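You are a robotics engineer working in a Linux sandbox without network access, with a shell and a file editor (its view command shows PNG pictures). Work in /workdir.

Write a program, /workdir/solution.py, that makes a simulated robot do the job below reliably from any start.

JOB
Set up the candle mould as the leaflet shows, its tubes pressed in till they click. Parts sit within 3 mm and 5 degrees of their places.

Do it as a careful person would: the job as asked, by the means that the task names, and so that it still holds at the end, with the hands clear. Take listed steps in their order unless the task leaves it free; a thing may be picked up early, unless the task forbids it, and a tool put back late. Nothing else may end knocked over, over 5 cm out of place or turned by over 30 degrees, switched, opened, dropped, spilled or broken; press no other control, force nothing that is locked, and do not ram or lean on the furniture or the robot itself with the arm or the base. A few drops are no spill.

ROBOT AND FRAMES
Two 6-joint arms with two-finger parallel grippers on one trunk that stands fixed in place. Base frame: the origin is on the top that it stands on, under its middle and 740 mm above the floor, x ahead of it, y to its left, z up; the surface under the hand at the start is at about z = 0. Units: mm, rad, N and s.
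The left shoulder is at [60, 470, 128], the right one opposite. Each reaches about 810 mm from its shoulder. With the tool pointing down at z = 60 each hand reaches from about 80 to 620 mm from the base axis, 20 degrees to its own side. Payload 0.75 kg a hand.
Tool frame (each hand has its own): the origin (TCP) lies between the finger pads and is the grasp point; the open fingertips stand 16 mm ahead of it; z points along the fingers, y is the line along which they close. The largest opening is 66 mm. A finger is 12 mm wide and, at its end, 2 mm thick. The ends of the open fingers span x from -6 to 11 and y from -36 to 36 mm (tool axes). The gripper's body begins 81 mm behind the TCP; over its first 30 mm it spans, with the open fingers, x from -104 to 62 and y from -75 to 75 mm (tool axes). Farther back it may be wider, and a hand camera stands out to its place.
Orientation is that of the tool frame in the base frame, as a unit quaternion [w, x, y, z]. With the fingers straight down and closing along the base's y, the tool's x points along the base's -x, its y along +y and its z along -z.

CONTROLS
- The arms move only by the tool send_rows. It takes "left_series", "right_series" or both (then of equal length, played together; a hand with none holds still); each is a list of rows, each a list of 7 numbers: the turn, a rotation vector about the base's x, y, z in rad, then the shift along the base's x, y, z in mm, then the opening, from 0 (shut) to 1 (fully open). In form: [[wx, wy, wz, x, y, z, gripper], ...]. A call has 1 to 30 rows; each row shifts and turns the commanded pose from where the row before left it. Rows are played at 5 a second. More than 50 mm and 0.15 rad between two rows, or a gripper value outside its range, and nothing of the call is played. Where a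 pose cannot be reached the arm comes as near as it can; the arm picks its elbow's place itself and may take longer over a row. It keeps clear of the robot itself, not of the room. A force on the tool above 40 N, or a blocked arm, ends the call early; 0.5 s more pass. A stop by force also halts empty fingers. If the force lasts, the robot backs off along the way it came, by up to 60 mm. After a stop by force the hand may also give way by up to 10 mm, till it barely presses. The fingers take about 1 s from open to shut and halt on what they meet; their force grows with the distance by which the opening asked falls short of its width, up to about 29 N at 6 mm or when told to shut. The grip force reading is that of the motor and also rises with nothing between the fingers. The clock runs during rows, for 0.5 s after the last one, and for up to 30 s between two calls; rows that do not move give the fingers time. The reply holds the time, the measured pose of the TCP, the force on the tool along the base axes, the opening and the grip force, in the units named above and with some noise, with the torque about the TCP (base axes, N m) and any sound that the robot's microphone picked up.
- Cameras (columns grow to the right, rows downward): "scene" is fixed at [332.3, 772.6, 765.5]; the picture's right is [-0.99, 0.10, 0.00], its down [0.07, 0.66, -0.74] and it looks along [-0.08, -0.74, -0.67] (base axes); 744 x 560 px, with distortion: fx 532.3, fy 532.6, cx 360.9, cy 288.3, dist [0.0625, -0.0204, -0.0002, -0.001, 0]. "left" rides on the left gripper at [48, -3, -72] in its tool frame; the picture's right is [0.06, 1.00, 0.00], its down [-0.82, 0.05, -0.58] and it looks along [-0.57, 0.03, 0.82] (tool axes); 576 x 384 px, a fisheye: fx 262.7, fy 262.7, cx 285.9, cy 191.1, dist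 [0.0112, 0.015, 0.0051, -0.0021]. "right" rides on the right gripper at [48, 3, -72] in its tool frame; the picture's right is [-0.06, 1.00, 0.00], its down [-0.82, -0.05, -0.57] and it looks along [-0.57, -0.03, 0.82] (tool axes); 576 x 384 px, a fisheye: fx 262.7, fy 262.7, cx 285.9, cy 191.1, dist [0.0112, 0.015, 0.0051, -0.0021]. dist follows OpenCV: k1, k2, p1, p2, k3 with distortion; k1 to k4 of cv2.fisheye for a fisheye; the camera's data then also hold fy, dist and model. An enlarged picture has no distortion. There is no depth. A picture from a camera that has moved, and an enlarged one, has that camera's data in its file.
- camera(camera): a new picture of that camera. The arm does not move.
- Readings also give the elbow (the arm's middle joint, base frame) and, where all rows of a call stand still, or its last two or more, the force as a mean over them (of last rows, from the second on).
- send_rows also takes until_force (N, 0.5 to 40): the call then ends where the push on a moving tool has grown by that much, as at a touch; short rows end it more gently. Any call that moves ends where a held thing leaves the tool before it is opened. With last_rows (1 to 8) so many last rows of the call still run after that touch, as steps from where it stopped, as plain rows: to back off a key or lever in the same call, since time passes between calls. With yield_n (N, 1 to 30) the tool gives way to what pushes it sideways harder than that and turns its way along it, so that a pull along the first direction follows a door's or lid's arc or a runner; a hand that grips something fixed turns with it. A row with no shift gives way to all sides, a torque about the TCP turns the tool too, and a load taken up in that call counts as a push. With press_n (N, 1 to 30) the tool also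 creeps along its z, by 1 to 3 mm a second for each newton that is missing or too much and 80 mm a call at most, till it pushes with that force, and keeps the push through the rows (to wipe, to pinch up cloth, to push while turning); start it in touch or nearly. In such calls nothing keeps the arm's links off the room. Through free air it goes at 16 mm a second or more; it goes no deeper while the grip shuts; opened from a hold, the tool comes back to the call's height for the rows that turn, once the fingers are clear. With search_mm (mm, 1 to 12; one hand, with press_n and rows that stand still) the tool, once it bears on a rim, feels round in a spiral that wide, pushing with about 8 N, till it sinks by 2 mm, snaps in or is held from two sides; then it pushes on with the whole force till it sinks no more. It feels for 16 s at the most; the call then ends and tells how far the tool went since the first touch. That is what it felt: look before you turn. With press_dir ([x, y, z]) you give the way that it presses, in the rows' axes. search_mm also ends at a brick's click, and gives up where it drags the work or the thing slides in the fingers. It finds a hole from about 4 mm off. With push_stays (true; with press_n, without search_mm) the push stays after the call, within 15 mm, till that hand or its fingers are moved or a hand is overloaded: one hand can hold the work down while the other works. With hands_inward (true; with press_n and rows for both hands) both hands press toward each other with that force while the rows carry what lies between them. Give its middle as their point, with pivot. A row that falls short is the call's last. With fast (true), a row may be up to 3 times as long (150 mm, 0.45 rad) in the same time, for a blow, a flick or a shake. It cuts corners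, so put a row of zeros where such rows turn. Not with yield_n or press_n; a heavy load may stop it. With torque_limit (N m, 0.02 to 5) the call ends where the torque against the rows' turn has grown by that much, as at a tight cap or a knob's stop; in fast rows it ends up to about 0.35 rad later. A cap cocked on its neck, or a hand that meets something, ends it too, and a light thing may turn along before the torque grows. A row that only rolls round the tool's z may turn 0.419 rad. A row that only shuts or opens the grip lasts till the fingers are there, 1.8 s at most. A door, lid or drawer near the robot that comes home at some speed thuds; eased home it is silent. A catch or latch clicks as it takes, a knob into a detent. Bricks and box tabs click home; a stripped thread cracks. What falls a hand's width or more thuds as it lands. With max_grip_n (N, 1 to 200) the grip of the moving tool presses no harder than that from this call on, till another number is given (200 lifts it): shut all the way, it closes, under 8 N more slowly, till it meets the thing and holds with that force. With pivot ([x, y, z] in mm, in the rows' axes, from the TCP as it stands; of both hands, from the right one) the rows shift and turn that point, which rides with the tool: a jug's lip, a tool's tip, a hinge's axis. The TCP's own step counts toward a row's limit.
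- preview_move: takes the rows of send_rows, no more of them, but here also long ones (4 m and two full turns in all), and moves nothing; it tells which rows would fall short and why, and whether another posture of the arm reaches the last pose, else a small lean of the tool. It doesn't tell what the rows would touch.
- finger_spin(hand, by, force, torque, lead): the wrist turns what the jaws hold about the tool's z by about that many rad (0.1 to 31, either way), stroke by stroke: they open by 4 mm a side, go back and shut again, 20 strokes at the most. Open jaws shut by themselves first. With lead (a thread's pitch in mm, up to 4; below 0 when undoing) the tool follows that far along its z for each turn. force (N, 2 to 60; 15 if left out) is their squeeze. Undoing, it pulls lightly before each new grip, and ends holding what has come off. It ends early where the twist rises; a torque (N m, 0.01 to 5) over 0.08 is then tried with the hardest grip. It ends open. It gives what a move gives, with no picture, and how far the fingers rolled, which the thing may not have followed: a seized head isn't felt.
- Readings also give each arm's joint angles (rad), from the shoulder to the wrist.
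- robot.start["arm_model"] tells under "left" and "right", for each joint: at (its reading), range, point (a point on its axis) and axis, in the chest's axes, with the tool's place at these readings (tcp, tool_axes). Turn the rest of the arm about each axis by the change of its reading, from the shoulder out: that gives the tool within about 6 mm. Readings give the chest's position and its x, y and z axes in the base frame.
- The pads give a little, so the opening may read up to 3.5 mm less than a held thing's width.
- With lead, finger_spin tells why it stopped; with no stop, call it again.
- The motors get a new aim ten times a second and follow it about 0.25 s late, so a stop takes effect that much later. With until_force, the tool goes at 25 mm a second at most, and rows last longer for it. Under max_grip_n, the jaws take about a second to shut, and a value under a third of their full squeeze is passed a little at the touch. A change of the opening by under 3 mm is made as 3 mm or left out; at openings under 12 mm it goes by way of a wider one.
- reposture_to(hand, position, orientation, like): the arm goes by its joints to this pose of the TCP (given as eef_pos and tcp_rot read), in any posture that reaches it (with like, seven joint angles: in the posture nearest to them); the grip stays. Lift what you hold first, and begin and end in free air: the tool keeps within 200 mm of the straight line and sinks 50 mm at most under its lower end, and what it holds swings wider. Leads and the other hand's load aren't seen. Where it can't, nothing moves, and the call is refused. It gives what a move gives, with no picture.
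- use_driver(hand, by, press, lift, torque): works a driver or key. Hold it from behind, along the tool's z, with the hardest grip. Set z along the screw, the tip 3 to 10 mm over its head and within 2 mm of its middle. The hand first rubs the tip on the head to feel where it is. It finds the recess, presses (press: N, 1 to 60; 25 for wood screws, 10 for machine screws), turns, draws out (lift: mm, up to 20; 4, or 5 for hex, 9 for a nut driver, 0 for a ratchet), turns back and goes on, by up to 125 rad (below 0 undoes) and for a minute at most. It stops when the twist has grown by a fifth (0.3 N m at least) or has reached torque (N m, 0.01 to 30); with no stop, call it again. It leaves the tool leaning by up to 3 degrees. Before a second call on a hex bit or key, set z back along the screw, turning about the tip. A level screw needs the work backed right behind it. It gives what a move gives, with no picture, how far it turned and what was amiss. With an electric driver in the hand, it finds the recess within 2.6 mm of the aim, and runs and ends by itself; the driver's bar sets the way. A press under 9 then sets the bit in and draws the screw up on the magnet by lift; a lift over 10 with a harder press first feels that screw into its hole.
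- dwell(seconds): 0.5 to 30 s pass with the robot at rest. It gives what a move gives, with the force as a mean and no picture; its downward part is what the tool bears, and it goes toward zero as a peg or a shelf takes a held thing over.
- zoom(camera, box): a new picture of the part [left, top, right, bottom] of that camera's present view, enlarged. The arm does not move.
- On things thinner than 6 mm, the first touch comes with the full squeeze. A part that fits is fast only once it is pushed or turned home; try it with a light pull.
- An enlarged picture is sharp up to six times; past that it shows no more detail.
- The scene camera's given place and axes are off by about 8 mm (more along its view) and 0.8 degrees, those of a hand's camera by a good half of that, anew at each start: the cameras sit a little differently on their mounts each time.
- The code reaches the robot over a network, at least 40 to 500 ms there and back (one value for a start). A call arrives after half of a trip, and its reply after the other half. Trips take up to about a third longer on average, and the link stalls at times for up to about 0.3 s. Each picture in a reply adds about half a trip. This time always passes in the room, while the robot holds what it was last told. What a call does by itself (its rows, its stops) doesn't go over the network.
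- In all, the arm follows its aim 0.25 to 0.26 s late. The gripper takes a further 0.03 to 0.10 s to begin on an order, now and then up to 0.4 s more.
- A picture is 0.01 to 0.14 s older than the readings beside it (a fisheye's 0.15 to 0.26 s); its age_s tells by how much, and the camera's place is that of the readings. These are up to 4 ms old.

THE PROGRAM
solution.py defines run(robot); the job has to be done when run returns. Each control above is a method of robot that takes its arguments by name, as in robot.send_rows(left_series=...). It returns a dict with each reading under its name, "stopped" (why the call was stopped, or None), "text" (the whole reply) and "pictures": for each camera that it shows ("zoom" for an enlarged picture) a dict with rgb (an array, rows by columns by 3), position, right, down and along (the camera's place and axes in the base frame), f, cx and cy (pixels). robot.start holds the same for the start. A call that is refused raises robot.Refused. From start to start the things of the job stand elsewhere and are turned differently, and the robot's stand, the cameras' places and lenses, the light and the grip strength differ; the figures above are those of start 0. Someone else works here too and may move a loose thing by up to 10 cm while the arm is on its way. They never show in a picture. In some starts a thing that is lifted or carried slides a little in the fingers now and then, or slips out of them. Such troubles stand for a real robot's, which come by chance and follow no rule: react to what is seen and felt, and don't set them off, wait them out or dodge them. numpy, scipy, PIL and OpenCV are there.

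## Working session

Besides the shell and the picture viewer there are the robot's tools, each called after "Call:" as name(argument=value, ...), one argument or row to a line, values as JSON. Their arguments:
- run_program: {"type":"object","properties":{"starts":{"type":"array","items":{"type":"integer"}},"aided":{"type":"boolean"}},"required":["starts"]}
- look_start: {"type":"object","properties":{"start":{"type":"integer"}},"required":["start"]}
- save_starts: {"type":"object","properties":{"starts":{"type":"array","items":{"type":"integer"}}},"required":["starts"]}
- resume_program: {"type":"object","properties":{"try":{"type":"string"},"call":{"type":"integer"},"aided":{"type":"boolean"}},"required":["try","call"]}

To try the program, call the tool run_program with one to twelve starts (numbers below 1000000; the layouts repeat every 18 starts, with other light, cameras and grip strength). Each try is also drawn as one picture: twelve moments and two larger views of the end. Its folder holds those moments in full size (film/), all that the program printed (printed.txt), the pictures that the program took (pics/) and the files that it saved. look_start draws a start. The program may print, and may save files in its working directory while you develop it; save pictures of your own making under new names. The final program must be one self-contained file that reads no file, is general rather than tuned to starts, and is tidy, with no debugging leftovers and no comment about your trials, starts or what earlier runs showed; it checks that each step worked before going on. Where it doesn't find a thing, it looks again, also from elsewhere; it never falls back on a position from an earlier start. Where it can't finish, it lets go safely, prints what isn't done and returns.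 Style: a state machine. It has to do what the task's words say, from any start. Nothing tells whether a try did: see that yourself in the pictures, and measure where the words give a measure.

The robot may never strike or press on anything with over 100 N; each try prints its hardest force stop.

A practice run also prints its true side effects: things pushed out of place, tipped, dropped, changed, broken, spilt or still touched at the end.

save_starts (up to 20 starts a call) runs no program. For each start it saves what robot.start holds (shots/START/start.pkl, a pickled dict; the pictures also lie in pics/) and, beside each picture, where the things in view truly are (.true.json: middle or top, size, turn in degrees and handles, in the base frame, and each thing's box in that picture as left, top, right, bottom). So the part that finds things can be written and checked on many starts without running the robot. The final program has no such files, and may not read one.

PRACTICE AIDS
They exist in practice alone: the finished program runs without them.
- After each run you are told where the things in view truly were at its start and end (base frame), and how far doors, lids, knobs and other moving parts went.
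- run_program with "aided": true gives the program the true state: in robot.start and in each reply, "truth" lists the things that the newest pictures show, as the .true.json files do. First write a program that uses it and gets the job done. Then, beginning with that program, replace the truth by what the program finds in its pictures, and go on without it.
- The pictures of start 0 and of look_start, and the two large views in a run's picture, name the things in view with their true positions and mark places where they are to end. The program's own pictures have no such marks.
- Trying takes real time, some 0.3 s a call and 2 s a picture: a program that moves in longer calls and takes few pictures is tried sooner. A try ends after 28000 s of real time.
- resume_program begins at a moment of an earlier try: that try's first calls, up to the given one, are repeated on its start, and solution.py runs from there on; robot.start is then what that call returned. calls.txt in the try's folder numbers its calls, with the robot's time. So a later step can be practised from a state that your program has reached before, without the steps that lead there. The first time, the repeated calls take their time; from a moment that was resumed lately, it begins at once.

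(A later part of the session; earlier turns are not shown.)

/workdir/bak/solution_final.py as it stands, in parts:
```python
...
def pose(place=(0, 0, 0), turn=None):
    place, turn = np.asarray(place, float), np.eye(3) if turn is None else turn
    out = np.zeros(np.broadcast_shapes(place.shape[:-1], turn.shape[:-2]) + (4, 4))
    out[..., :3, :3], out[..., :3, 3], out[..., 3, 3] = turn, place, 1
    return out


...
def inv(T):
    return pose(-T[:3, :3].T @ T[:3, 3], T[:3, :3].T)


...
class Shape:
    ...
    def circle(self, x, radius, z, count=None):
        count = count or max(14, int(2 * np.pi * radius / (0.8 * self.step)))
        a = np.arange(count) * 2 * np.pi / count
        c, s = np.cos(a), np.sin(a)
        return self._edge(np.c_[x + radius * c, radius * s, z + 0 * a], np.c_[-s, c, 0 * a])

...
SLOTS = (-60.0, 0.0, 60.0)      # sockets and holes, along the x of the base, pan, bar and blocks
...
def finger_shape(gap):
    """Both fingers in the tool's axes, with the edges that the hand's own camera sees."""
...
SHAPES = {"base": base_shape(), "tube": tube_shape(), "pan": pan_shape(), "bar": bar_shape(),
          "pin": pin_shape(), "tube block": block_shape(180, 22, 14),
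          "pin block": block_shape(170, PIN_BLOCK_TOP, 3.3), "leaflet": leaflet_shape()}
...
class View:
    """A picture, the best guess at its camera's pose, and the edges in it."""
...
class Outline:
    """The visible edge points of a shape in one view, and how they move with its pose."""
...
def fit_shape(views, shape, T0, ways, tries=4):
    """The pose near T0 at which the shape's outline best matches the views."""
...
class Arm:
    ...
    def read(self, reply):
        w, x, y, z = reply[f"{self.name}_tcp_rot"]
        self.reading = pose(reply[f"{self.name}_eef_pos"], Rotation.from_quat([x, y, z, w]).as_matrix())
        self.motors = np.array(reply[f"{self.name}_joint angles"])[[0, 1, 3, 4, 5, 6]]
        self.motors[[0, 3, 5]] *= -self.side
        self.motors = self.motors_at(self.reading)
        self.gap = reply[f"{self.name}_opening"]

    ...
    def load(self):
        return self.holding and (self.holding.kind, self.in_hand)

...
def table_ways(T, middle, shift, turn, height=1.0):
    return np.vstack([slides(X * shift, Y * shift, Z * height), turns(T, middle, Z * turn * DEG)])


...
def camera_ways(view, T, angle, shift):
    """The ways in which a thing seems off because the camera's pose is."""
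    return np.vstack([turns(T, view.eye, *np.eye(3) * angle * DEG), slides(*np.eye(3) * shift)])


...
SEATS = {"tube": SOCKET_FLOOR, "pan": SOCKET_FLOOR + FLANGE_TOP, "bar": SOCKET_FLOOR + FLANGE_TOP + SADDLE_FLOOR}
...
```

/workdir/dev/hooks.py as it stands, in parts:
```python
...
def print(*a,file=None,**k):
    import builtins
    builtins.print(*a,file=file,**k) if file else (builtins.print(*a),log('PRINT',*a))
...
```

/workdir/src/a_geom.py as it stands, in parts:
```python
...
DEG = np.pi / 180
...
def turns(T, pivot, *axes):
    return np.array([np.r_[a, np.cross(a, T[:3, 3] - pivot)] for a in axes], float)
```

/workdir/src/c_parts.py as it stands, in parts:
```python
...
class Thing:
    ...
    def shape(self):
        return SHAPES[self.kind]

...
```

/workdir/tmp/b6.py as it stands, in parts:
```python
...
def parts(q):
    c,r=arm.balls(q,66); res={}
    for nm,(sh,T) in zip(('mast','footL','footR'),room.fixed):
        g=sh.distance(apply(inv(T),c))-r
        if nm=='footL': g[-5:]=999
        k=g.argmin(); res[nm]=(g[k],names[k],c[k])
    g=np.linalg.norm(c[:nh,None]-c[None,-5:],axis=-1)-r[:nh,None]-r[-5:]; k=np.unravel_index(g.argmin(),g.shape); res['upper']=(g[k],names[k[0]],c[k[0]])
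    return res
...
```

```bash
cd /workdir; ls runs/042_start196/pics | tail -8; tail -75 runs/042_start196/out.txt | cut -c1-170; cat tmp/d1.py; cat dev/rec.py; cat dev/sub.py
```

```text
458_zoom.json
458_zoom.png
459_zoom.json
459_zoom.png
460_zoom.json
460_zoom.png
461_zoom.json
461_zoom.png
[347]    settle 1.4 -> [ 0.9  0.9 -0.6] [-0.   0.1 -0.1] 0
[347]    lowered True [-0.   0.1 -0.1  0.7  0.8 24.4] [4.0, 6.5, 0.1] 14.4 24.8 []
[347] >> release 677s c3 
[350]    fit170 measure bar 0.94 n177 m0.55 [-0.3 -0.3  0.   0.7  0.5  2.6]
[350]    fit171 inspect pin 0.93 n76 m0.44 [ 0.  -0.   0.   0.5  0.2  0.6]
[350]    fit172 inspect pin 0.92 n76 m0.46 [0.8 0.2 0.  0.4 1.3 2.2]
[350]    inspect True pin 
[350] >> choose 681s c3 
[350] >> take 681s c3 ('right', 'pin', array([  57., -306.,  144.]), 0.0, np.float64(12.6), np.float64(35.6))
[356]    fit173 measure pin 0.94 n148 m0.59 [-0.5 -1.5 -0.   5.2  0.3  1.4]
[358]    fit174 measure pin 0.97 n141 m0.60 [-0.   0.  -0.  -0.3 -0.4 -0.2]
[359]    settle 2.8 -> [0.1 0.7 0. ] [ 0.2 -0.1  0.1] 1
[360]    settle 0.8 -> [-0.4  0.6 -0.1] [-0.1 -0.1 -0. ] 0
[362] >> carry 701s c3 
[363]    fit175 measure_held pin 0.95 n178 m0.59 [-0.2  0.3 -0.1 -0.7 -0.6 -0.3]
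[364] >> set_in 708s c3 
[365]    fit176 measure_held pin 0.92 n178 m0.60 [ 0.5  0.  -0.  -0.1  0.4  0.3]
[365]    fit177 measure bar 0.90 n207 m0.63 [-0.2 -0.   0.1 -1.7  1.   3.1]
[369]    settle 3.5 -> [-1.6 -0.3 -2.2] [-0.   0.4 -0.1] 3
[370]    fit178 measure_held pin 0.89 n180 m0.57 [-0.1 -0.   0.   0.1 -0.3 -0.3]
[370]    fit179 measure bar 0.91 n181 m0.62 [-0.2 -0.4 -0.   0.6  0.8  2.5]
[374]    settle 2.1 -> [0.1 1.4 1.2] [ 0.3  0.2 -0.4] 3
[375]    fit180 measure_held pin 0.93 n177 m0.61 [ 0.1 -0.   0.   0.1  0.2  0.1]
[375]    fit181 measure bar 0.91 n212 m0.63 [-0.2 -0.1 -0.   0.6  0.3  2.4]
[379]    settle 2.5 -> [-0.5  0.8  0.4] [0.2 0.1 0. ] 3
[380]    fit182 measure_held pin 0.94 n179 m0.60 [-0.  -0.   0.   0.  -0.1 -0. ]
[380]    fit183 measure bar 0.93 n189 m0.62 [-0.4 -0.3 -0.   2.  -0.1  2.2]
[384]    settle 1.2 -> [-0.6 -0.5  0.1] [-0.1  0.2  0.1] 3
[385]    fit184 measure_held pin 0.91 n179 m0.59 [-0.4 -0.2  0.1  0.4 -0.9 -0.3]
[385]    fit185 measure bar 0.93 n212 m0.62 [-0.2  0.  -0.1  0.5  1.7  3.2]
[389]    settle 2.1 -> [-2.   0.3 -0.1] [-0.   0.3  0.2] 3
[390]    fit186 measure_held pin 0.92 n179 m0.58 [ 0.3  0.1 -0.  -0.3  0.7  0.2]
[390]    fit187 measure bar 0.91 n188 m0.61 [-0.3 -0.2 -0.   0.6  0.2  2.2]
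[394]    settle 2.2 -> [ 1.2 -0.3 -0.8] [-0.1  0.   0. ] 3
[395]    fit188 measure_held pin 0.92 n179 m0.61 [ 0.2  0.  -0.  -0.1  0.5  0.1]
[395]    fit189 measure bar 0.91 n222 m0.62 [-0.2  0.1 -0.1 -0.1  0.6  2.6]
[399]    settle 2.2 -> [ 0.2  1.7 -0. ] [ 0.3 -0.   0. ] 3
[399]    lined [  0.3  -0.    0.    0.2   1.7 135. ] [2.1, 3.6, 2.3] 14.4 25.3 []
[400]    settle 0.9 -> [-0.4 -0.7  0.5] [ 0.1  0.1 -0. ] 0
[403]    settle 2.3 -> [-1.5 -1.7 -2.2] [-0.3  0.   0.2] 2
[405]    settle 1.6 -> [-0.2  0.7  1.1] [ 0.3  0.2 -0.2] 1
[406]    settle 0.7 -> [ 0.7 -0.2 -0.2] [-0.1 -0.1 -0. ] 0
[406]    lowered True [-0.1 -0.1 -0.   1.  -0.4 24.8] [0.5, 0.0, -0.9] 14.4 24.9 []
[406] >> release 766s c3 
[409]    fit190 measure bar 0.90 n151 m0.62 [-0.6 -0.1  0.1  0.9 -0.1  2.3]
[409]    fit191 inspect pin 0.87 n76 m0.43 [ 0.1 -0.1  0.   0.8  0.   0.8]
[409]    fit192 inspect pin 0.92 n75 m0.49 [ 1.8 -0.3  0.   1.5  2.8  3.9]
[409]    inspect True pin [ 1.8 -0.3  0.   1.5  2.8  3.9]
[409] >> choose 770s c3 
[409] >> check 770s c3 
[412]    fit193 measure bar 0.91 n211 m0.64 [-0.  -0.5  0.1 -0.4 -2.4  4.4]
[412]    fit194 inspect pin 0.97 n76 m0.50 [ 0.2 -0.2 -0.   1.   2.5 -0.1]
[412]    fit195 inspect pin 0.96 n50 m0.52 [ 0.2 -0.8 -0.   2.1  2.2  0.1]
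[412]    inspect True pin 
[413]    fit196 measure bar 0.92 n211 m0.64 [-0.1 -0.6  0.1 -0.4 -2.5  4.2]
[413]    fit197 inspect pin 0.91 n55 m0.43 [ 0.  -0.1 -0.  -0.2  2.6 -0.4]
[413]    fit198 inspect pin 0.90 n50 m0.47 [ 0.2 -0.4 -0.   1.   3.2 -1. ]
[413]    inspect True pin 
[414]    fit199 measure bar 0.92 n211 m0.64 [-0.1 -0.5  0.1 -0.4 -2.4  4.3]
[414]    fit200 inspect pin 0.89 n56 m0.41 [ 0.1 -0.1  0.   0.6  1.3 -0.2]
[414]    fit201 inspect pin 0.89 n57 m0.47 [ 1.8 -0.7 -0.   3.   7.  -1.7]
[414]    inspect True pin [ 1.8 -0.7 -0.   3.   7.  -1.7]
[415]    fit202 measure stand 0.81 n452 m0.56 [ 0.  -0.3  0.1  1.  -0.7  0.7]
[415]    fit203 inspect pan 0.79 n514 m0.57 [-0.2  0.2  0.  -0.   0.4  1.1]
[415]    fit204 inspect pan 0.79 n516 m0.58 [-0.4  0.4 -0.1 -0.2  0.4  1.3]
[415]    inspect True pan 
[416]    fit205 measure pan 0.80 n525 m0.56 [-0.4  0.1 -0.  -0.1 -0.3  2.3]
[416]    fit206 inspect bar 0.94 n208 m0.63 [-0.3 -0.4 -0.2  0.1  0.5  0.8]
[416]    fit207 inspect bar 0.93 n217 m0.66 [-1.2 -1.  -0.7 -0.5  0.3  2.1]
[416]    inspect True bar 
[416] >> choose 776s c3 
[416] >> finish 776s c3 
[417] >> report 786s c3 
[417] PRINT The candle mould is set up.
[417] END real 752 cpu 113 MB 254
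import json,cv2,numpy as np,sys
exec(open('bak/solution_038.py').read())
np.set_printoptions(precision=1,suppress=True,linewidth=170)
def load(n):
    j=json.load(open(f'runs/038_start156/pics/{n}.json')); j['rgb']=cv2.imread(f'runs/038_start156/pics/{n}.png')[:,:,::-1]
    return View(j)
B0=flat_pose(310,-50,np.pi/2); ims=[]
for n,h in [('208_zoom',35),('213_zoom',13),('218_zoom',5),('224_zoom',5),('227_zoom',5),('237_zoom',13),('243_zoom',5),('256_zoom',13),('260_zoom',5)]:
    v=load(n); B=B0
    for k in range(3):
        T=B@pose((60,0,SOCKET_RIM+h))
        fb=fit_shape([(v,[(SHAPES['tube'],T)])],SHAPES['base'],B,camera_ways(v,B,*((2.8,10),(1,4),(.5,2))[k]),8); B=fb.T
    T=B@pose((60,0,SOCKET_RIM+h))
    for k in range(2):
        ft=fit_shape([(v,[])],SHAPES['tube'],T,np.vstack([slides(*np.diag([3,3,4])),turns(T,apply(T,Z*90),X*2*DEG,Y*2*DEG)]),8); T=ft.T
    L=inv(B)@T
    print(n,f'base {fb.score:.2f} n{fb.count} tube {ft.score:.2f}','foot',L[:3,3]-(60,0,SOCKET_RIM),'lean',L[:2,2]/DEG)
    im=v.rgb[:,:,::-1].copy()
    for sh,P,o in((SHAPES['base'],B,[(SHAPES['tube'],T)]),(SHAPES['tube'],T,[])):
        for p in Outline(v,sh,P,o).pixels: cv2.circle(im,(int(p[0]*8),int(p[1]*8)),7,(0,255,0),-1,cv2.LINE_AA,3)
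    c=v.project(apply(B,[(60,0,SOCKET_RIM)]))[0].astype(int); r=70
    im=cv2.copyMakeBorder(im,r,r,r,r,0)[c[1]:c[1]+2*r,c[0]:c[0]+2*r]; im=cv2.resize(im,(400,400),interpolation=cv2.INTER_CUBIC); cv2.putText(im,n,(4,16),0,.55,(0,255,255),2); ims.append(im)
cv2.imwrite('tmp/m156b.png',np.vstack([np.hstack(ims[i:i+3]) for i in (0,3,6)]))
import pickle,time,os,glob
class Rec:
    def __init__(s,robot): s.r=robot; s.log=[]; s.Refused=robot.Refused; s.start=robot.start; s.add('start',{},robot.start)
    def add(s,n,k,r):
        d={a:b for a,b in r.items() if a!='pictures'}
        d['pictures']={c:{a:b for a,b in p.items() if a!='rgb' or n=='start'} for c,p in r.get('pictures',{}).items()}
        s.log.append((n,k,d))
    def __getattr__(s,n):
        def f(**k):
            try: r=getattr(s.r,n)(**k)
            except s.Refused as e:
                s.log.append((n,k,{'refused':str(e),'pictures':{}})); raise
            s.add(n,k,r); return r
        return f
    def save(s): pickle.dump(s.log,open('log.pkl','wb'))
def rundir(run):
    if isinstance(run,int): return sorted(glob.glob(f'/workdir/runs/*_start{run}'))[-1]
    return f'/workdir/runs/{run}'
def load_log(run):
    import cv2
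    d=rundir(run); L=pickle.load(open(d+'/log.pkl','rb'))
    files=sorted([f for f in glob.glob(d+'/pics/*.png') if not os.path.basename(f).startswith('000_')],key=lambda f:int(os.path.basename(f).split('_')[0]))
    need=[(i,c,p) for i,(n,k,r) in enumerate(L) for c,p in r['pictures'].items() if 'rgb' not in p]
    for (i,c,p),f in zip(need,files[-len(need):]):
        assert f.endswith(c+'.png'),(i,c,f)
        p['rgb']=cv2.imread(f)[:,:,::-1]; p['file']=f
    return L
class End(BaseException): pass
class Replay:
    class Refused(Exception): pass
    def __init__(s,run,stop=None): s.log=load_log(run); s.start=s.log[0][2]; s.i=0; s.stop=stop or len(s.log)-1
    def __getattr__(s,n):
        def f(**k):
            if s.i>=s.stop: raise End('end of log')
            s.i+=1; m,kk,r=s.log[s.i]
            if m!=n: raise End(f'diverged at {s.i}: {n} vs {m}')
            if 'refused' in r: raise s.Refused(r['refused'])
            return r
        return f
def sub(f,a,b):
    f='/workdir/'+f; s=open(f).read(); assert s.count(a)==1,(f,a,s.count(a)); open(f,'w').write(s.replace(a,b))
def between(f,a,b,new):
    "replace from the start of a up to (not including) b"
    f='/workdir/'+f; s=open(f).read(); assert s.count(a)==1,(f,a,s.count(a)); i=s.index(a); j=s.index(b,i+1) if b else len(s); open(f,'w').write(s[:i]+new+s[j:])
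```

```bash
cd /workdir; cat src/f_room.py src/h_calib.py; grep -n "def table_ways" -A8 src/*.py; du -sh runs; df -h /workdir | tail -1; ls runs | sed 's/_start.*//' | uniq -c | tail -15
```

```text
# ------------------------------------------------------------------ keeping clear

TALLEST, SAFE_HEIGHT = 265.0, 160.0     # of anything on the table, and of the loose parts
REARMOST = -250.0       # no part of an arm goes farther back than the robot itself stands
TABLE_TRUST = 8.0       # the fingers may come this much nearer to the table than to anything on it


def shortened(way, clear):
    """The corners of a way, after its start, that cannot be skipped."""
    here = 0
    while here < len(way) - 1:
        here = next(k for k in range(len(way) - 1, here, -1) if k == here + 1 or clear(way[here], way[k]))
        yield way[here]


class Room:
    """What stands on the table, and ways for an arm between it."""

    def __init__(self, rig):
        self.rig, self.things, self.table = rig, [], None
        self.mirages = []   # what seemed to be a thing from afar and was none
        self.fixed = [(MAST, np.eye(4))] + [(ARM_FOOT, pose(a.shoulder * (1, 1, 0))) for a in rig.arms]
        self.random = np.random.default_rng(0)

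    def all(self, kind):
        return [thing for thing in self.things if thing.kind == kind]

    def one(self, kind):
        return next(iter(self.all(kind)), None)

    def scenery(self, *without):
        return [(thing.shape, thing.T) for thing in self.things if thing not in without]

    def over_table(self, points):
        return (points[..., :2] @ self.table[:, :2].T + self.table[:, 2]).max(-1) < -10

    def overlaps(self, thing):
        """Would the thing stand inside another? Only pins stand in their block."""
        centre, radius = thing.shape.bounds()
        points = apply(thing.T, np.vstack([centre, centre + 0.8 * (thing.shape.points[::5] - centre)]))
        others = [t for t in self.things if {t.kind, thing.kind} != {"pin", "pin block"}]
        return any(shape.distance(apply(inv(T), points)).min() < -1.5 or np.linalg.norm(
            apply(T, shape.bounds()[0]) - points[0]) < 15 for shape, T in self.fixed + [(t.shape, t.T) for t in others])

    def is_mirage(self, thing):
        return any(other.kind == thing.kind and np.linalg.norm(other.middle - thing.middle) < 20
                   for other in self.mirages)

    def is_free(self, thing, T, margin=-3.0):
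        """Is there room for a part at that pose, between the loose things or, with a margin, all things?"""
        balls = PART_BALLS[thing.kind]
        others = [(t.shape, t.T) for t in self.things if t is not thing and (
            margin > 0 or t.slot is None and t.kind in PART_BALLS)]
        return all(shape.room_for(apply(inv(place) @ T, balls[:, :3]), balls[:, 3]) > margin
                   for shape, place in self.fixed + others)

    def clearance(self, arm, q, gap=None, load=None, handled=None, gone=None, floor=0.0, other_arm=True):
        """The least room (mm) around the arm in each posture.

        load: a part's kind and pose in the hand. handled: a thing that the fingers may touch.
        gone: a thing that will have been taken away by then.
        """
        q = np.asarray(q)
        out = np.full(q.shape[:-1], -np.inf)
        valid = ~np.isnan(q).any(-1)
        if not valid.any():
            return out
        centres, radii = arm.balls(q[valid], gap)
        links, link_radii = centres[:, -12:], radii[-12:]
        centres, radii = centres[:, :-5], radii[:-5]
        if load:
            balls = PART_BALLS[load[0]]
            carried = apply(arm.chain(q[valid])[0] @ load[1], balls[:, :3])
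            centres, radii = np.concatenate([carried, centres], 1), np.r_[balls[:, 3], radii]
        bulky = radii > 12.5
        above = centres[..., 2] - radii - np.broadcast_to(floor, valid.shape)[valid][:, None]
        above += np.where(bulky, 0, np.clip(4 * above, 0, TABLE_TRUST))
        room = np.min([above.min(1), (links[..., 0] - link_radii).min(1) - REARMOST, arm.reach(q[valid]) - 20], 0)
        for shape, T in self.fixed + self.scenery(arm.holding, handled, gone):
            room = np.minimum(room, shape.room_for(apply(inv(T), centres), radii))
        if handled:
            room = np.minimum(room, handled.shape.room_for(apply(inv(handled.T), centres[:, bulky]), radii[bulky]))
        bulky[-9:] = False
        room = np.minimum(room, 22 + ball_gaps(centres[:, bulky], radii[bulky], links[:, :7], link_radii[:7]))
        room = np.minimum(room, ball_gaps(centres[:, :-7], radii[:-7], links[:, 7:], link_radii[7:]))
        if other_arm:
            other = self.rig.other(arm)
            room = np.minimum(room, ball_gaps(centres, radii, *other.balls(other.q)) - 20)
        out[valid] = room
        return out

    def route(self, arm, goal, margin, floor, thorough):
        """Corners of a clear way in joint space, or None. Near its ends it may be as tight as they are."""
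        load, ends = arm.load, np.array([arm.q, goal])
        end_places = arm.chain(ends)[0][:, :3, 3]
        end_room = self.clearance(arm, ends, load=load)
        end_height = self.clearance(arm, ends, load=load, floor=floor)

        def clear(a, b):
            q = np.linspace(a, b, int(np.abs(b - a).max() / 0.035) + 3)
            apart = arm.chain(q)[0][:, None, :3, 3] - end_places
            need = np.minimum(margin, (end_room - 2 + 0.2 * np.linalg.norm(apart, axis=-1)).min(1))
            height = np.minimum(0, (end_height - 3 + 0.6 * np.linalg.norm(apart[..., :2], axis=-1)).min(1))
            return (self.clearance(arm, q, load=load, floor=floor + height - need) >= need).all()

        def raised(q):
            tool = arm.chain(q)[0]
            inward = unit((arm.shoulder - tool[:3, 3]) * (1, 1, 0))
            lifts = [Z * up + inward * back for up in (40, 90, 150, 220) for back in (0, 40, 90)]
            found = arm.solve(shifted(tool, np.array(lifts)))
            return [q] + [p for p in found[~np.isnan(found).any(1)] if clear(q, p)]

        if clear(*ends):
            return [goal]
        starts, goals = raised(ends[0]), raised(goal)
        ways = [[a, b] for a in starts for b in goals]
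        for _ in range(80):
            a, b = (side[self.random.integers(len(side))] for side in (starts, goals))
            via = (a + b) / 2 + self.random.normal((0, -0.4, 0, 0, 0, 0), (0.3, 0.3, 0.3, 0.6, 0.4, 0.6))
            ways.append([a, np.clip(via, JOINT_LOW, JOINT_HIGH), b])
        weights = np.array([3, 3, 2, 1, 1, 0.5])
        ways.sort(key=lambda way: np.linalg.norm(np.diff([ends[0], *way, goal], axis=0) * weights, axis=1).sum())
        for way in ways:
            if all(clear(a, b) for a, b in zip(way, way[1:])):
                return [*way, goal]
        return self.grope(arm, ends, clear) if thorough else None

    def grope(self, arm, ends, clear):
        """Grow ways out of both ends by small random moves of the tool, till two of them can be joined."""
        trees = [[end] for end in ends[:, None].tolist()]
        for attempt in range(1500):
            own, other = trees[attempt % 2], trees[1 - attempt % 2]
            way = own[int(len(own) * self.random.random() ** 0.5)]
            move = self.random.normal((0, 0, 0, 0, 0, 20), (0.25, 0.25, 0.25, 40, 40, 30))
            q = arm.solve(twisted(arm.chain(way[-1])[0], move))
            if not np.isnan(q).any() and clear(np.array(way[-1]), q):
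                own.append([*way, q])
                rest = min(other, key=lambda rest: np.abs(rest[-1] - q).sum())
                if clear(q, np.array(rest[-1])):
                    way = np.array(own[-1] + rest[::-1])
                    return list(shortened(way[::-1] if attempt % 2 else way, clear))
        return None

    def go(self, arm, goal, floor=None):
        """Travel above the height of loose things where that can be done: they may have been moved."""
        if np.isnan(goal).any():
            raise Stopped("the arm cannot reach that pose")
        floor = floor or (SAFE_HEIGHT if self.things else TALLEST)
        for margin, lower in ((25, 0), (12, 0), (15, 60), (8, 110), (8, 140)):
            corners = self.route(arm, goal, margin, floor - lower, thorough=lower > 110)
            if corners:
                return self.rig.travel(arm, corners, 36 if margin > 10 else 12)
        raise Stopped("there is no clear way")

    def viewpoints(self, arm, eye, target, floor=0.0):
        """Postures that put the hand's camera at the eye, looking at the target."""
        camera = pose(eye, turn_onto(-Z, np.subtract(target, eye)) @ spin(0, np.pi))
        q = arm.solve(camera @ pose(turn=spin(2, np.arange(0, 360, 10) * DEG)) @ inv(arm.mount))
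        return q[self.clearance(arm, q, floor=floor, other_arm=False) > 10]


# ------------------------------------------------------------------ calibration

def camera_ways(view, T, angle, shift):
    """The ways in which a thing seems off because the camera's pose is."""
    return np.vstack([turns(T, view.eye, *np.eye(3) * angle * DEG), slides(*np.eye(3) * shift)])


class Calibration:
    """The joints' offsets, the cameras' mounts and the things' places that best explain what was seen."""
    OFFSETS = np.array([1.0, 0.6, 1.0, 2.5, 2.5, 2.5]) * DEG
    TIP = pose((0, 0, 10))

    def __init__(self, arms):
        self.arms, self.base, self.sightings, self.bearings = arms, None, [], []
        self.mounts = {arm: (arm.given_mount, np.r_[np.full(3, 0.45 * DEG), 5, 5, 5]) for arm in arms}

    def count(self, arm):
        return sum(view.arm is arm for view, *_ in self.sightings)

    def knows_mount(self, arm):
        return self.mounts[arm][0] is not arm.given_mount

    def see_fingers(self, view):
        """Learn where the camera sits from the fingers in its picture."""
        view.T = view.tool @ view.arm.given_mount
        fit = fit_shape([(view, ())], view.fingers[0], view.tool, camera_ways(view, view.tool, 0.5, 5))
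        if fit.good(0.85):
            view.arm.mount = inv(fit.T) @ view.T
            self.mounts[view.arm] = view.arm.mount, np.r_[np.full(3, 0.45 * DEG), 0.4, 0.4, 0.7]
        return fit.good(0.85)

    def see_base(self, view, scenery=()):
        """The base is large and rigid enough to tell the camera's whole pose."""
        doubt = ((2.8, 10), (1.8, 7), (1.3, 5), (1.0, 4))[min(self.count(view.arm), 3)]
        fit = Fit(self.base.T)
        for _ in range(3):
            fit = max(fit, fit_shape([(view, [view.fingers, *scenery])], self.base.shape, fit.T,
                                     camera_ways(view, fit.T, *doubt), 6), key=lambda f: f.merit)
            if fit.good(0.87):
                break
        if fit.good(0.75, 200):
            slack = np.vstack([turns(fit.T, view.eye, *np.eye(3) * 0.08 * DEG),
                               turns(fit.T, fit.T[:3, 3], X * 0.5 * DEG, Y * 0.5 * DEG, Z * 0.15 * DEG),
                               slides(*0.3 * np.eye(3), 0.007 * (fit.T[:3, 3] - view.eye))])
            whiten = np.linalg.inv(np.linalg.cholesky(2 * fit.cov + slack.T @ slack))
            self.sightings.append((view, view.T, fit.T, whiten))
            view.lighten()
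            self.solve()
        return fit

    def see_landmark(self, view, thing, scenery):
        ways = np.vstack([turns(thing.T, view.eye, *view.T[:3, :2].T * 0.6 * DEG),
                          turns(thing.T, thing.middle, Z * DEG)])
        fit = fit_shape([(view, [view.fingers, *scenery])], thing.shape, thing.T, ways, 2)
        if fit.good(0.7):
            self.bearings.append((view, thing, unit(apply(inv(view.T), Thing(thing.kind, fit.T).middle))))

    def see_landmarks(self, views, room):
        """Other things tell the directions in which the cameras saw them."""
        for view in views:
            for thing in room.things:
                if thing.kind in ("tube", "leaflet") or unit(view.eye - thing.middle)[2] < 0.5:
                    continue
                if in_sight(view, apply(thing.T, thing.shape.points[::4])).mean() > 0.8:
                    self.see_landmark(view, thing, room.scenery(thing))
            view.lighten()
        self.solve()

    def unpack(self, x):
        found = {}
        for arm, own in zip(self.arms, x[:24].reshape(2, 12)):
            mount, play = self.mounts[arm]
            found[arm] = own[:6] * self.OFFSETS, twisted(self.TIP, own[6:] * play) @ inv(self.TIP) @ mount
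        return found

    def solve(self):
        things = list(dict.fromkeys([self.base] + [thing for _, thing, _ in self.bearings]))
        views = list(dict.fromkeys(seen[0] for seen in self.sightings + self.bearings))
        middles = {thing: thing.middle for thing in things}

        def moves(x):
            return dict(zip(things, np.c_[x[25:].reshape(-1, 2), np.zeros(len(things))]))

        def misses(x):
            found, shifts = self.unpack(x), moves(x)
            back = {v: inv(v.arm.chain(v.motors + found[v.arm][0])[0] @ found[v.arm][1]) for v in views}
            base = twisted(self.base.T, np.r_[Z * x[24], shifts[self.base]])
            errors = [whiten @ twist_between(seen, camera @ back[view] @ base)
                      for view, camera, seen, whiten in self.sightings]
            errors += [(unit(apply(back[view], middles[thing] + shifts[thing])) - seen) / (0.12 * DEG)
                       for view, thing, seen in self.bearings]
            return np.concatenate([x[:24], x[24:] / 1e3] + [e / (1 + e @ e / 10) ** 0.3 for e in errors])

        x = least_squares(misses, np.zeros(25 + 2 * len(things)), method="lm", xtol=1e-4, ftol=1e-4).x
        for arm, (offset, mount) in self.unpack(x).items():
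            arm.offset, arm.mount = offset, mount
        for thing, shift in moves(x).items():
            thing.T = twisted(thing.T, np.r_[Z * x[24] * (thing is self.base), shift])
src/g_find.py:187:def table_ways(T, middle, shift, turn, height=1.0):
src/g_find.py-188-    return np.vstack([slides(X * shift, Y * shift, Z * height), turns(T, middle, Z * turn * DEG)])
src/g_find.py-189-
src/g_find.py-190-
src/g_find.py-191-def guesses(chart, room, kind, count):
src/g_find.py-192-    """Poses that a thing of this kind may have, the likeliest first."""
src/g_find.py-193-    for block in room.all("pin block") if kind == "pin" else ():
src/g_find.py-194-        yield from (shifted(T, Z * PIN_IN_BLOCK) for _, T in chart.standing(kind, count + 3)
src/g_find.py-195-                    if block.shape.distance(apply(inv(block.T), T[:3, 3])) < 3)
8.5G	runs
/dev/vda        252G   11G   72G  13% /
      6 035
      7 036
     10 037
      9 038
      9 039
     10 040
     10 041
     10 042
     10 043
```

```bash
cd /workdir; cat > tmp/e1.py <<'EOF'
import json,cv2,numpy as np,sys,glob,pickle,os
exec(open('bak/solution_final.py').read())
sys.path.insert(0,'dev')
np.set_printoptions(precision=1,suppress=True,linewidth=200,floatmode='fixed',sign=' ')
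def final_view(d):
    L=pickle.load(open(d+'/log.pkl','rb'))
    fits=sorted(glob.glob(d+'/fits/*.pkl'),key=lambda f:int(os.path.basename(f)[:-4]))
    for f in fits[::-1]:
        p=pickle.load(open(f,'rb'))
        if p['kind']=='stand' and p['who']=='measure': break
    for j in sorted(glob.glob(d+'/pics/*_zoom.json'),key=lambda f:-int(os.path.basename(f).split('_')[0])):
        J=json.load(open(j))
        if abs(J['f']-p['lens']['f'])<.02 and np.allclose(J['along'],p['lens']['along'],atol=2e-4): break
    else: return None
    J['rgb']=cv2.imread(j[:-5]+'.png')[:,:,::-1]
    v=View(J,p['cam']); v.fingers=(finger_shape(p['gap']),p['tool'])
    return v,p
def measure(v,p,draw=None):
    B=p['T0']; parts=[('pan',0),('bar',0)]+[('pin',s) for s in SLOTS]
    seats={k:B@pose((k[1],0,SEATS[k[0]])) for k in parts}
    oth=lambda *w:[v.fingers]+[(SHAPES[k[0]],T) for k,T in seats.items() if k not in w]
    C=B@inv(p['T']); v.T=C@v.T; v.fingers=(v.fingers[0],C@v.fingers[1])
    f=fit_shape([(v,oth())],SHAPES['stand'],B,camera_ways(v,B,.3,1.5),4)
    C=B@inv(f.T); v.T=C@v.T; v.fingers=(v.fingers[0],C@v.fingers[1])
    out=[]; im=v.rgb[:,:,::-1].copy()
    for q in Outline(v,SHAPES['stand'],B,oth()).pixels: cv2.circle(im,(int(q[0]*8),int(q[1]*8)),7,(0,255,0),-1,cv2.LINE_AA,3)
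    for k in parts:
        T=seats[k]; o=oth(k)+[(SHAPES['stand'],B)]
        g=fit_shape([(v,o)],SHAPES[k[0]],T,table_ways(T,T[:3,3],1.5,.5,.1),4)
        out.append(((g.T[:3,3]-T[:3,3])[:2],g.score,g.count))
        for q in Outline(v,SHAPES[k[0]],g.T,o).pixels: cv2.circle(im,(int(q[0]*8),int(q[1]*8)),7,(0,255,255),-1,cv2.LINE_AA,3)
    if draw: cv2.imwrite(draw,im)
    return f,out
if __name__=='__main__':
  for d in sorted(glob.glob('runs/04[0-2]_start*')):
    r=final_view(d)
    if r is None: print(d,'none'); continue
    v,p=r; f,out=measure(v,p,'tmp/e1_'+d[-3:]+'.png')
    print(d[-3:],f'{f.score:.2f} n{f.count}',(v.eye-p['T0'][:3,3]).round().astype(int),*[f'{o}{s:.1f}/{n}' for o,s,n in out])
EOF
python3 tmp/e1.py
```

```text
171 0.66 n188 [   9 -114  314] [ 2.8  0.4]0.6/528 [ 3.9 -0.1]0.8/149 [ 3.6 -0.1]0.8/75 [ 4.4  1.3]0.9/76 [ 3.2  0.9]0.9/77
172 0.99 n187 [-30  98 320] [ 0.4  1.2]0.8/579 [ 1.2  0.5]0.8/221 [ 1.2  0.6]0.9/76 [ 1.1  0.6]0.9/76 [ 1.4 -0.2]0.9/75
173 0.83 n456 [-97  64 310] [-0.2 -0.4]0.9/407 [ 0.8 -0.8]1.0/168 [ 0.7 -1.3]0.9/67 [ 0.4 -0.6]0.8/77 [ 0.7 -1.1]0.9/55
174 0.89 n295 [-51 -88 321] [-0.1 -0.7]0.8/546 [ 0.1 -1.6]1.0/209 [ 1.8 -1.1]1.0/76 [ 0.3 -1.2]0.9/77 [-0.5 -1.2]0.9/76
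175 0.92 n374 [-54 -89 320] [ 0.4 -1.1]0.8/539 [ 0.6 -1.9]0.9/211 [ 1.0 -1.0]1.0/76 [ 1.3 -1.6]0.9/76 [ 1.0 -1.8]0.9/77
176 0.89 n562 [-102   67  312] [ 0.6 -0.2]0.9/421 [ 1.7 -0.4]1.0/174 [ 1.6 -1.1]0.9/77 [ 1.3 -0.3]1.0/76 [ 1.5 -0.2]0.8/76
177 0.85 n271 [-48  90 320] [-0.2 -0.2]0.9/550 [-0.7 -0.9]0.9/217 [ 0.2 -1.6]0.9/77 [-0.8 -1.7]0.9/76 [-1.6 -1.5]0.9/75
178 0.75 n359 [-78 -86 313] [ 0.1  0.4]0.9/492 [-0.3  1.2]0.9/204 [ 0.3  1.9]0.9/76 [-0.3  1.5]0.9/76 [-0.3  2.2]0.9/78
179 0.94 n358 [-54 -86 320] [ 0.4  0.5]0.8/551 [ 1.2  1.2]0.9/207 [ 1.7  2.0]0.9/76 [ 1.4  2.2]1.0/76 [ 1.4  1.8]0.9/77
180 0.99 n192 [  31  109  311] [-0.8 -0.3]0.8/558 [-1.5 -1.2]0.9/220 [-1.5 -1.5]0.9/76 [-1.8 -0.8]0.9/76 [-1.8 -2.0]0.8/76
181 0.82 n381 [-89 -75 310] [ 0.8 -0.6]0.9/452 [ 0.5 -0.3]0.9/207 [ 0.2  0.7]0.9/76 [ 1.4  0.9]0.9/76 [ 0.1  0.5]0.9/77
182 0.88 n637 [-106   49  309] [ 0.3  0.5]0.8/335 [ 1.3  0.0]0.9/136 [ 2.0  1.0]0.9/48 [ 1.7 -0.0]1.0/76 [ 1.1  0.8]0.9/76
183 0.88 n297 [-52 -89 319] [ 0.7 -0.6]0.8/533 [ 1.4 -1.1]1.0/209 [ 1.8 -0.1]0.9/76 [ 1.7 -1.3]0.9/76 [ 1.8 -0.9]0.9/77
184 0.76 n132 [   7 -117  309] [ 0.4  1.0]0.9/540 [ 0.4  1.3]0.9/161 [ 1.3  1.3]0.7/76 [-0.2  1.1]0.9/76 [-0.5  0.2]0.9/77
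185 0.76 n554 [-86  18 325] [ 0.5 -0.6]0.8/394 [ 1.6 -1.4]0.9/163 [ 2.0 -1.2]0.9/67 [ 1.8 -0.5]1.0/76 [ 1.5 -1.5]0.9/40
186 0.85 n283 [-45 -94 321] [-0.7 -0.2]0.9/555 [-1.2 -0.9]0.9/205 [-1.4 -0.3]0.9/75 [-1.8 -0.8]0.9/76 [-0.5 -0.7]0.9/77
187 0.76 n479 [-86  11 328] [ 0.1 -1.0]0.8/404 [ 0.3 -1.7]1.0/174 [ 0.5 -1.6]1.0/74 [ 0.1 -1.6]1.0/76 [ 0.5 -1.0]0.8/56
188 0.83 n129 [   5 -111  309] [-1.9  1.1]0.7/526 [-1.6  0.3]0.8/151 [-1.2  0.5]0.7/75 [-1.8 -0.9]0.9/76 [-2.5 -2.6]0.9/77
189 0.90 n286 [-46  91 321] [ 0.2 -0.9]0.9/543 [ 0.4 -1.3]0.9/218 [ 0.2 -1.2]0.9/77 [ 0.8 -1.8]0.9/76 [ 0.3 -1.9]0.7/75
190 0.90 n195 [  37  110  310] [-0.0  1.1]0.8/562 [ 0.2  1.6]0.9/211 [-0.5  2.0]0.9/77 [ 0.1  1.4]1.0/76 [ 0.8  1.2]0.9/75
191 0.86 n513 [-97  65 310] [-0.1  0.6]0.9/465 [ 1.1  0.7]1.0/193 [ 1.9 -0.1]0.9/45 [ 1.8 -0.2]1.0/76 [ 1.0 -0.4]0.9/76
192 0.90 n309 [-52 -88 321] [ 0.2  0.4]0.8/550 [ 0.4  1.0]0.9/213 [ 0.5  1.7]1.0/75 [ 0.4  2.2]0.9/77 [ 0.3  1.3]0.9/76
193 0.90 n353 [-50 -90 319] [ 0.4 -0.6]0.8/537 [ 1.2 -0.0]0.9/220 [ 1.0  0.6]0.9/75 [ 0.9 -0.0]0.9/77 [ 0.7 -0.3]0.9/76
194 0.89 n531 [-99  66 310] [ 0.1 -0.4]0.9/408 [ 0.0 -1.0]1.0/173 [ 0.2 -1.2]0.8/59 [-0.6 -1.9]0.9/78 [-0.3 -1.3]0.9/78
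195 0.89 n307 [-51 -88 322] [ 0.4  0.5]0.8/541 [ 0.5 -0.1]0.9/217 [-0.4 -0.2]0.9/75 [ 0.5 -0.2]0.9/77 [ 1.1  0.1]0.9/76
196 0.79 n470 [-78 -84 311] [ 0.4  0.5]0.8/513 [ 1.0  1.2]0.8/201 [ 0.8  1.6]0.9/76 [ 1.7  2.6]0.9/76 [ 1.4  2.7]0.8/56
197 0.89 n240 [-45  88 320] [ 0.7 -0.1]0.8/543 [ 1.2 -0.6]0.9/225 [ 1.3 -0.8]0.9/77 [ 1.6 -1.9]0.9/76 [ 0.5 -0.7]0.8/76
198 0.75 n438 [-94  72 310] [-0.7  0.9]0.9/505 [-1.1  1.1]1.0/203 [-0.9  0.8]0.9/79 [-0.9  0.4]0.9/79 [-1.9  0.7]0.9/81
199 0.74 n369 [-89 -78 314] [-0.2 -0.7]0.8/489 [ 0.5 -0.7]0.8/203 [ 1.8  0.2]0.9/76 [ 0.2  0.9]0.9/77 [ 0.3  0.2]0.9/78
200 0.91 n558 [-109   46  308] [ 0.3  0.1]0.8/371 [ 1.2 -0.4]1.0/164 [ 1.6 -1.3]0.9/62 [ 2.0 -1.2]0.9/77 [ 0.6 -1.1]1.0/78
```

```bash
cd /workdir; python3 -c "
import cv2,numpy as np
ims=[cv2.imread(f'tmp/e1_{n}.png') for n in (196,179,171,200)]
print([i.shape for i in ims])
H=max(i.shape[0] for i in ims); W=max(i.shape[1] for i in ims)
ims=[cv2.copyMakeBorder(i,0,H-i.shape[0],0,W-i.shape[1],0) for i in ims]
cv2.imwrite('tmp/e1m.png',np.vstack([np.hstack(ims[:2]),np.hstack(ims[2:])]))"
```

```text
[(576, 576, 3), (576, 576, 3), (576, 576, 3), (576, 576, 3)]
```

View /workdir/tmp/e1m.png

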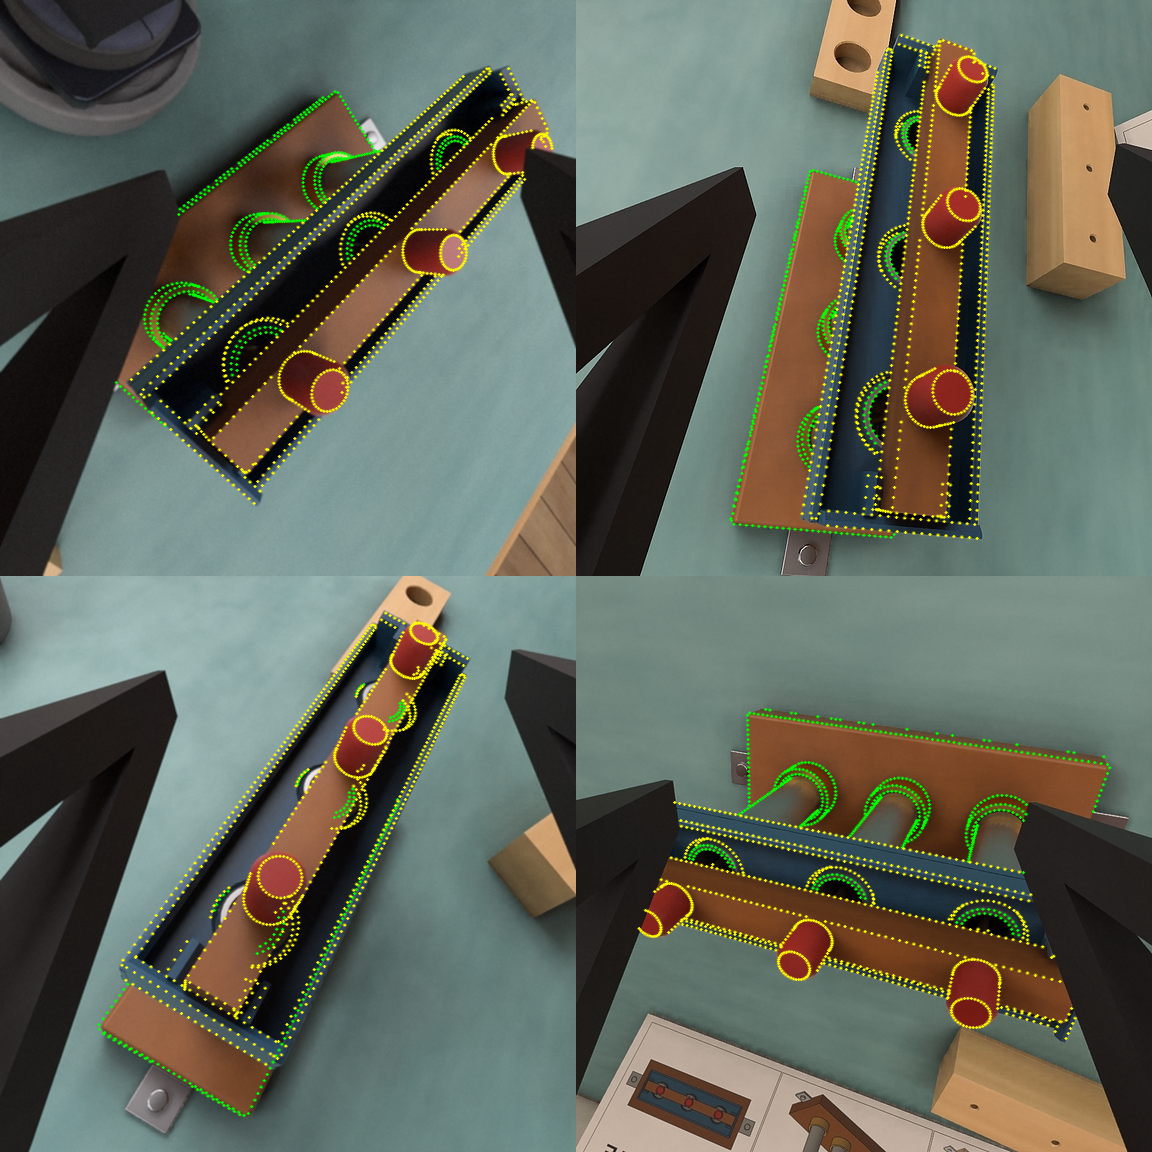

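```bash
cd /workdir; cat > tmp/e2.py <<'EOF'
import sys; sys.path.insert(0,'tmp')
from e1 import *
def meas(v,p,mode):
    v.T=p['cam']; fingers=(finger_shape(p['gap']),p['tool'])
    B=p['T0']; parts=[('pan',0),('bar',0)]+[('pin',s) for s in SLOTS]
    seats={k:B@pose((k[1],0,SEATS[k[0]])) for k in parts}
    def move(T):
        nonlocal fingers
        C=B@inv(T); v.T=C@v.T; fingers=(fingers[0],C@fingers[1])
    oth=lambda *w:[fingers]+[(SHAPES[k[0]],T) for k,T in seats.items() if k not in w]
    move(p['T'])
    if mode==1: move(fit_shape([(v,oth())],SHAPES['stand'],B,camera_ways(v,B,.3,1.5),4).T)
    if mode==2: move(fit_shape([(v,oth())],SHAPES['stand'],B,np.vstack([table_ways(B,B[:3,3],2.5,1.5,2.5),turns(B,B[:3,3],X*.4*DEG,Y*.4*DEG)]),7).T)
    out=[]
    for k in parts[2:]:
        T=seats[k]; g=fit_shape([(v,oth(k)+[(SHAPES['stand'],B)])],SHAPES[k[0]],T,table_ways(T,T[:3,3],1.5,.1,.1),7)
        out.append((g.T[:3,3]-T[:3,3])[:2])
    return np.array(out)
for n in (173,176,178,181,182,185,187,191,194,196,198,199,200):
    d=glob.glob(f'runs/04[0-2]_start{n}')[0]; v,p=final_view(d)
    print(n,*[meas(v,p,m).ravel() for m in (0,1,2)])
EOF
python3 tmp/e2.py
```

```text
173 [ 0.8 -1.4  0.4 -0.7  0.7 -1.1] [ 0.7 -1.3  0.4 -0.6  0.7 -1.1] [ 0.7 -1.2  0.4 -0.6  0.7 -1.1]
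176 [ 1.8 -1.6  1.6 -0.8  1.8 -0.6] [ 1.6 -1.1  1.3 -0.3  1.5 -0.2] [ 1.6 -1.1  1.3 -0.3  1.5 -0.1]
178 [ 0.3  1.9 -0.3  1.5 -0.4  2.2] [ 0.4  1.9 -0.3  1.5 -0.3  2.2] [ 0.3  1.9 -0.3  1.5 -0.4  2.1]
181 [ 0.2  0.7  1.3  0.9  0.1  0.5] [ 0.2  0.7  1.4  0.9  0.1  0.5] [ 0.2  0.7  1.4  0.9  0.1  0.5]
182 [ 2.0  1.0  1.6  0.0  1.0  0.8] [ 2.0  1.0  1.7 -0.0  1.1  0.8] [ 2.2  0.7  1.8 -0.4  1.3  0.5]
185 [ 1.9 -1.2  1.6 -0.5  1.3 -1.5] [ 2.0 -1.2  1.8 -0.5  1.5 -1.5] [ 2.0 -1.2  1.8 -0.5  1.5 -1.5]
187 [ 0.5 -1.6  0.1 -1.6  0.5 -1.1] [ 0.5 -1.6  0.1 -1.6  0.5 -1.0] [ 0.5 -1.6  0.1 -1.7  0.5 -1.1]
191 [ 1.9 -0.1  1.8 -0.2  1.1 -0.4] [ 1.9 -0.1  1.8 -0.2  1.0 -0.4] [ 1.8 -0.0  1.8 -0.2  1.0 -0.4]
194 [ 0.3 -1.1 -0.5 -1.8 -0.2 -1.2] [ 0.2 -1.2 -0.6 -1.9 -0.3 -1.3] [ 0.2 -1.2 -0.6 -1.9 -0.3 -1.4]
196 [ 0.8  1.6  1.7  2.6  1.4  2.8] [ 0.8  1.6  1.7  2.6  1.4  2.7] [ 0.8  1.6  1.7  2.6  1.4  2.7]
198 [-0.8  0.9 -0.9  0.4 -1.9  0.8] [-0.9  0.8 -0.9  0.4 -1.9  0.7] [-0.9  0.8 -0.9  0.4 -1.9  0.7]
199 [ 1.7  0.2  0.1  0.9  0.2  0.1] [ 1.8  0.2  0.2  0.9  0.3  0.2] [ 1.7  0.2  0.1  0.9  0.2  0.1]
200 [ 1.7 -1.2  2.0 -1.1  0.6 -1.1] [ 1.6 -1.3  2.0 -1.2  0.6 -1.1] [ 1.7 -1.3  2.0 -1.2  0.6 -1.1]
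```

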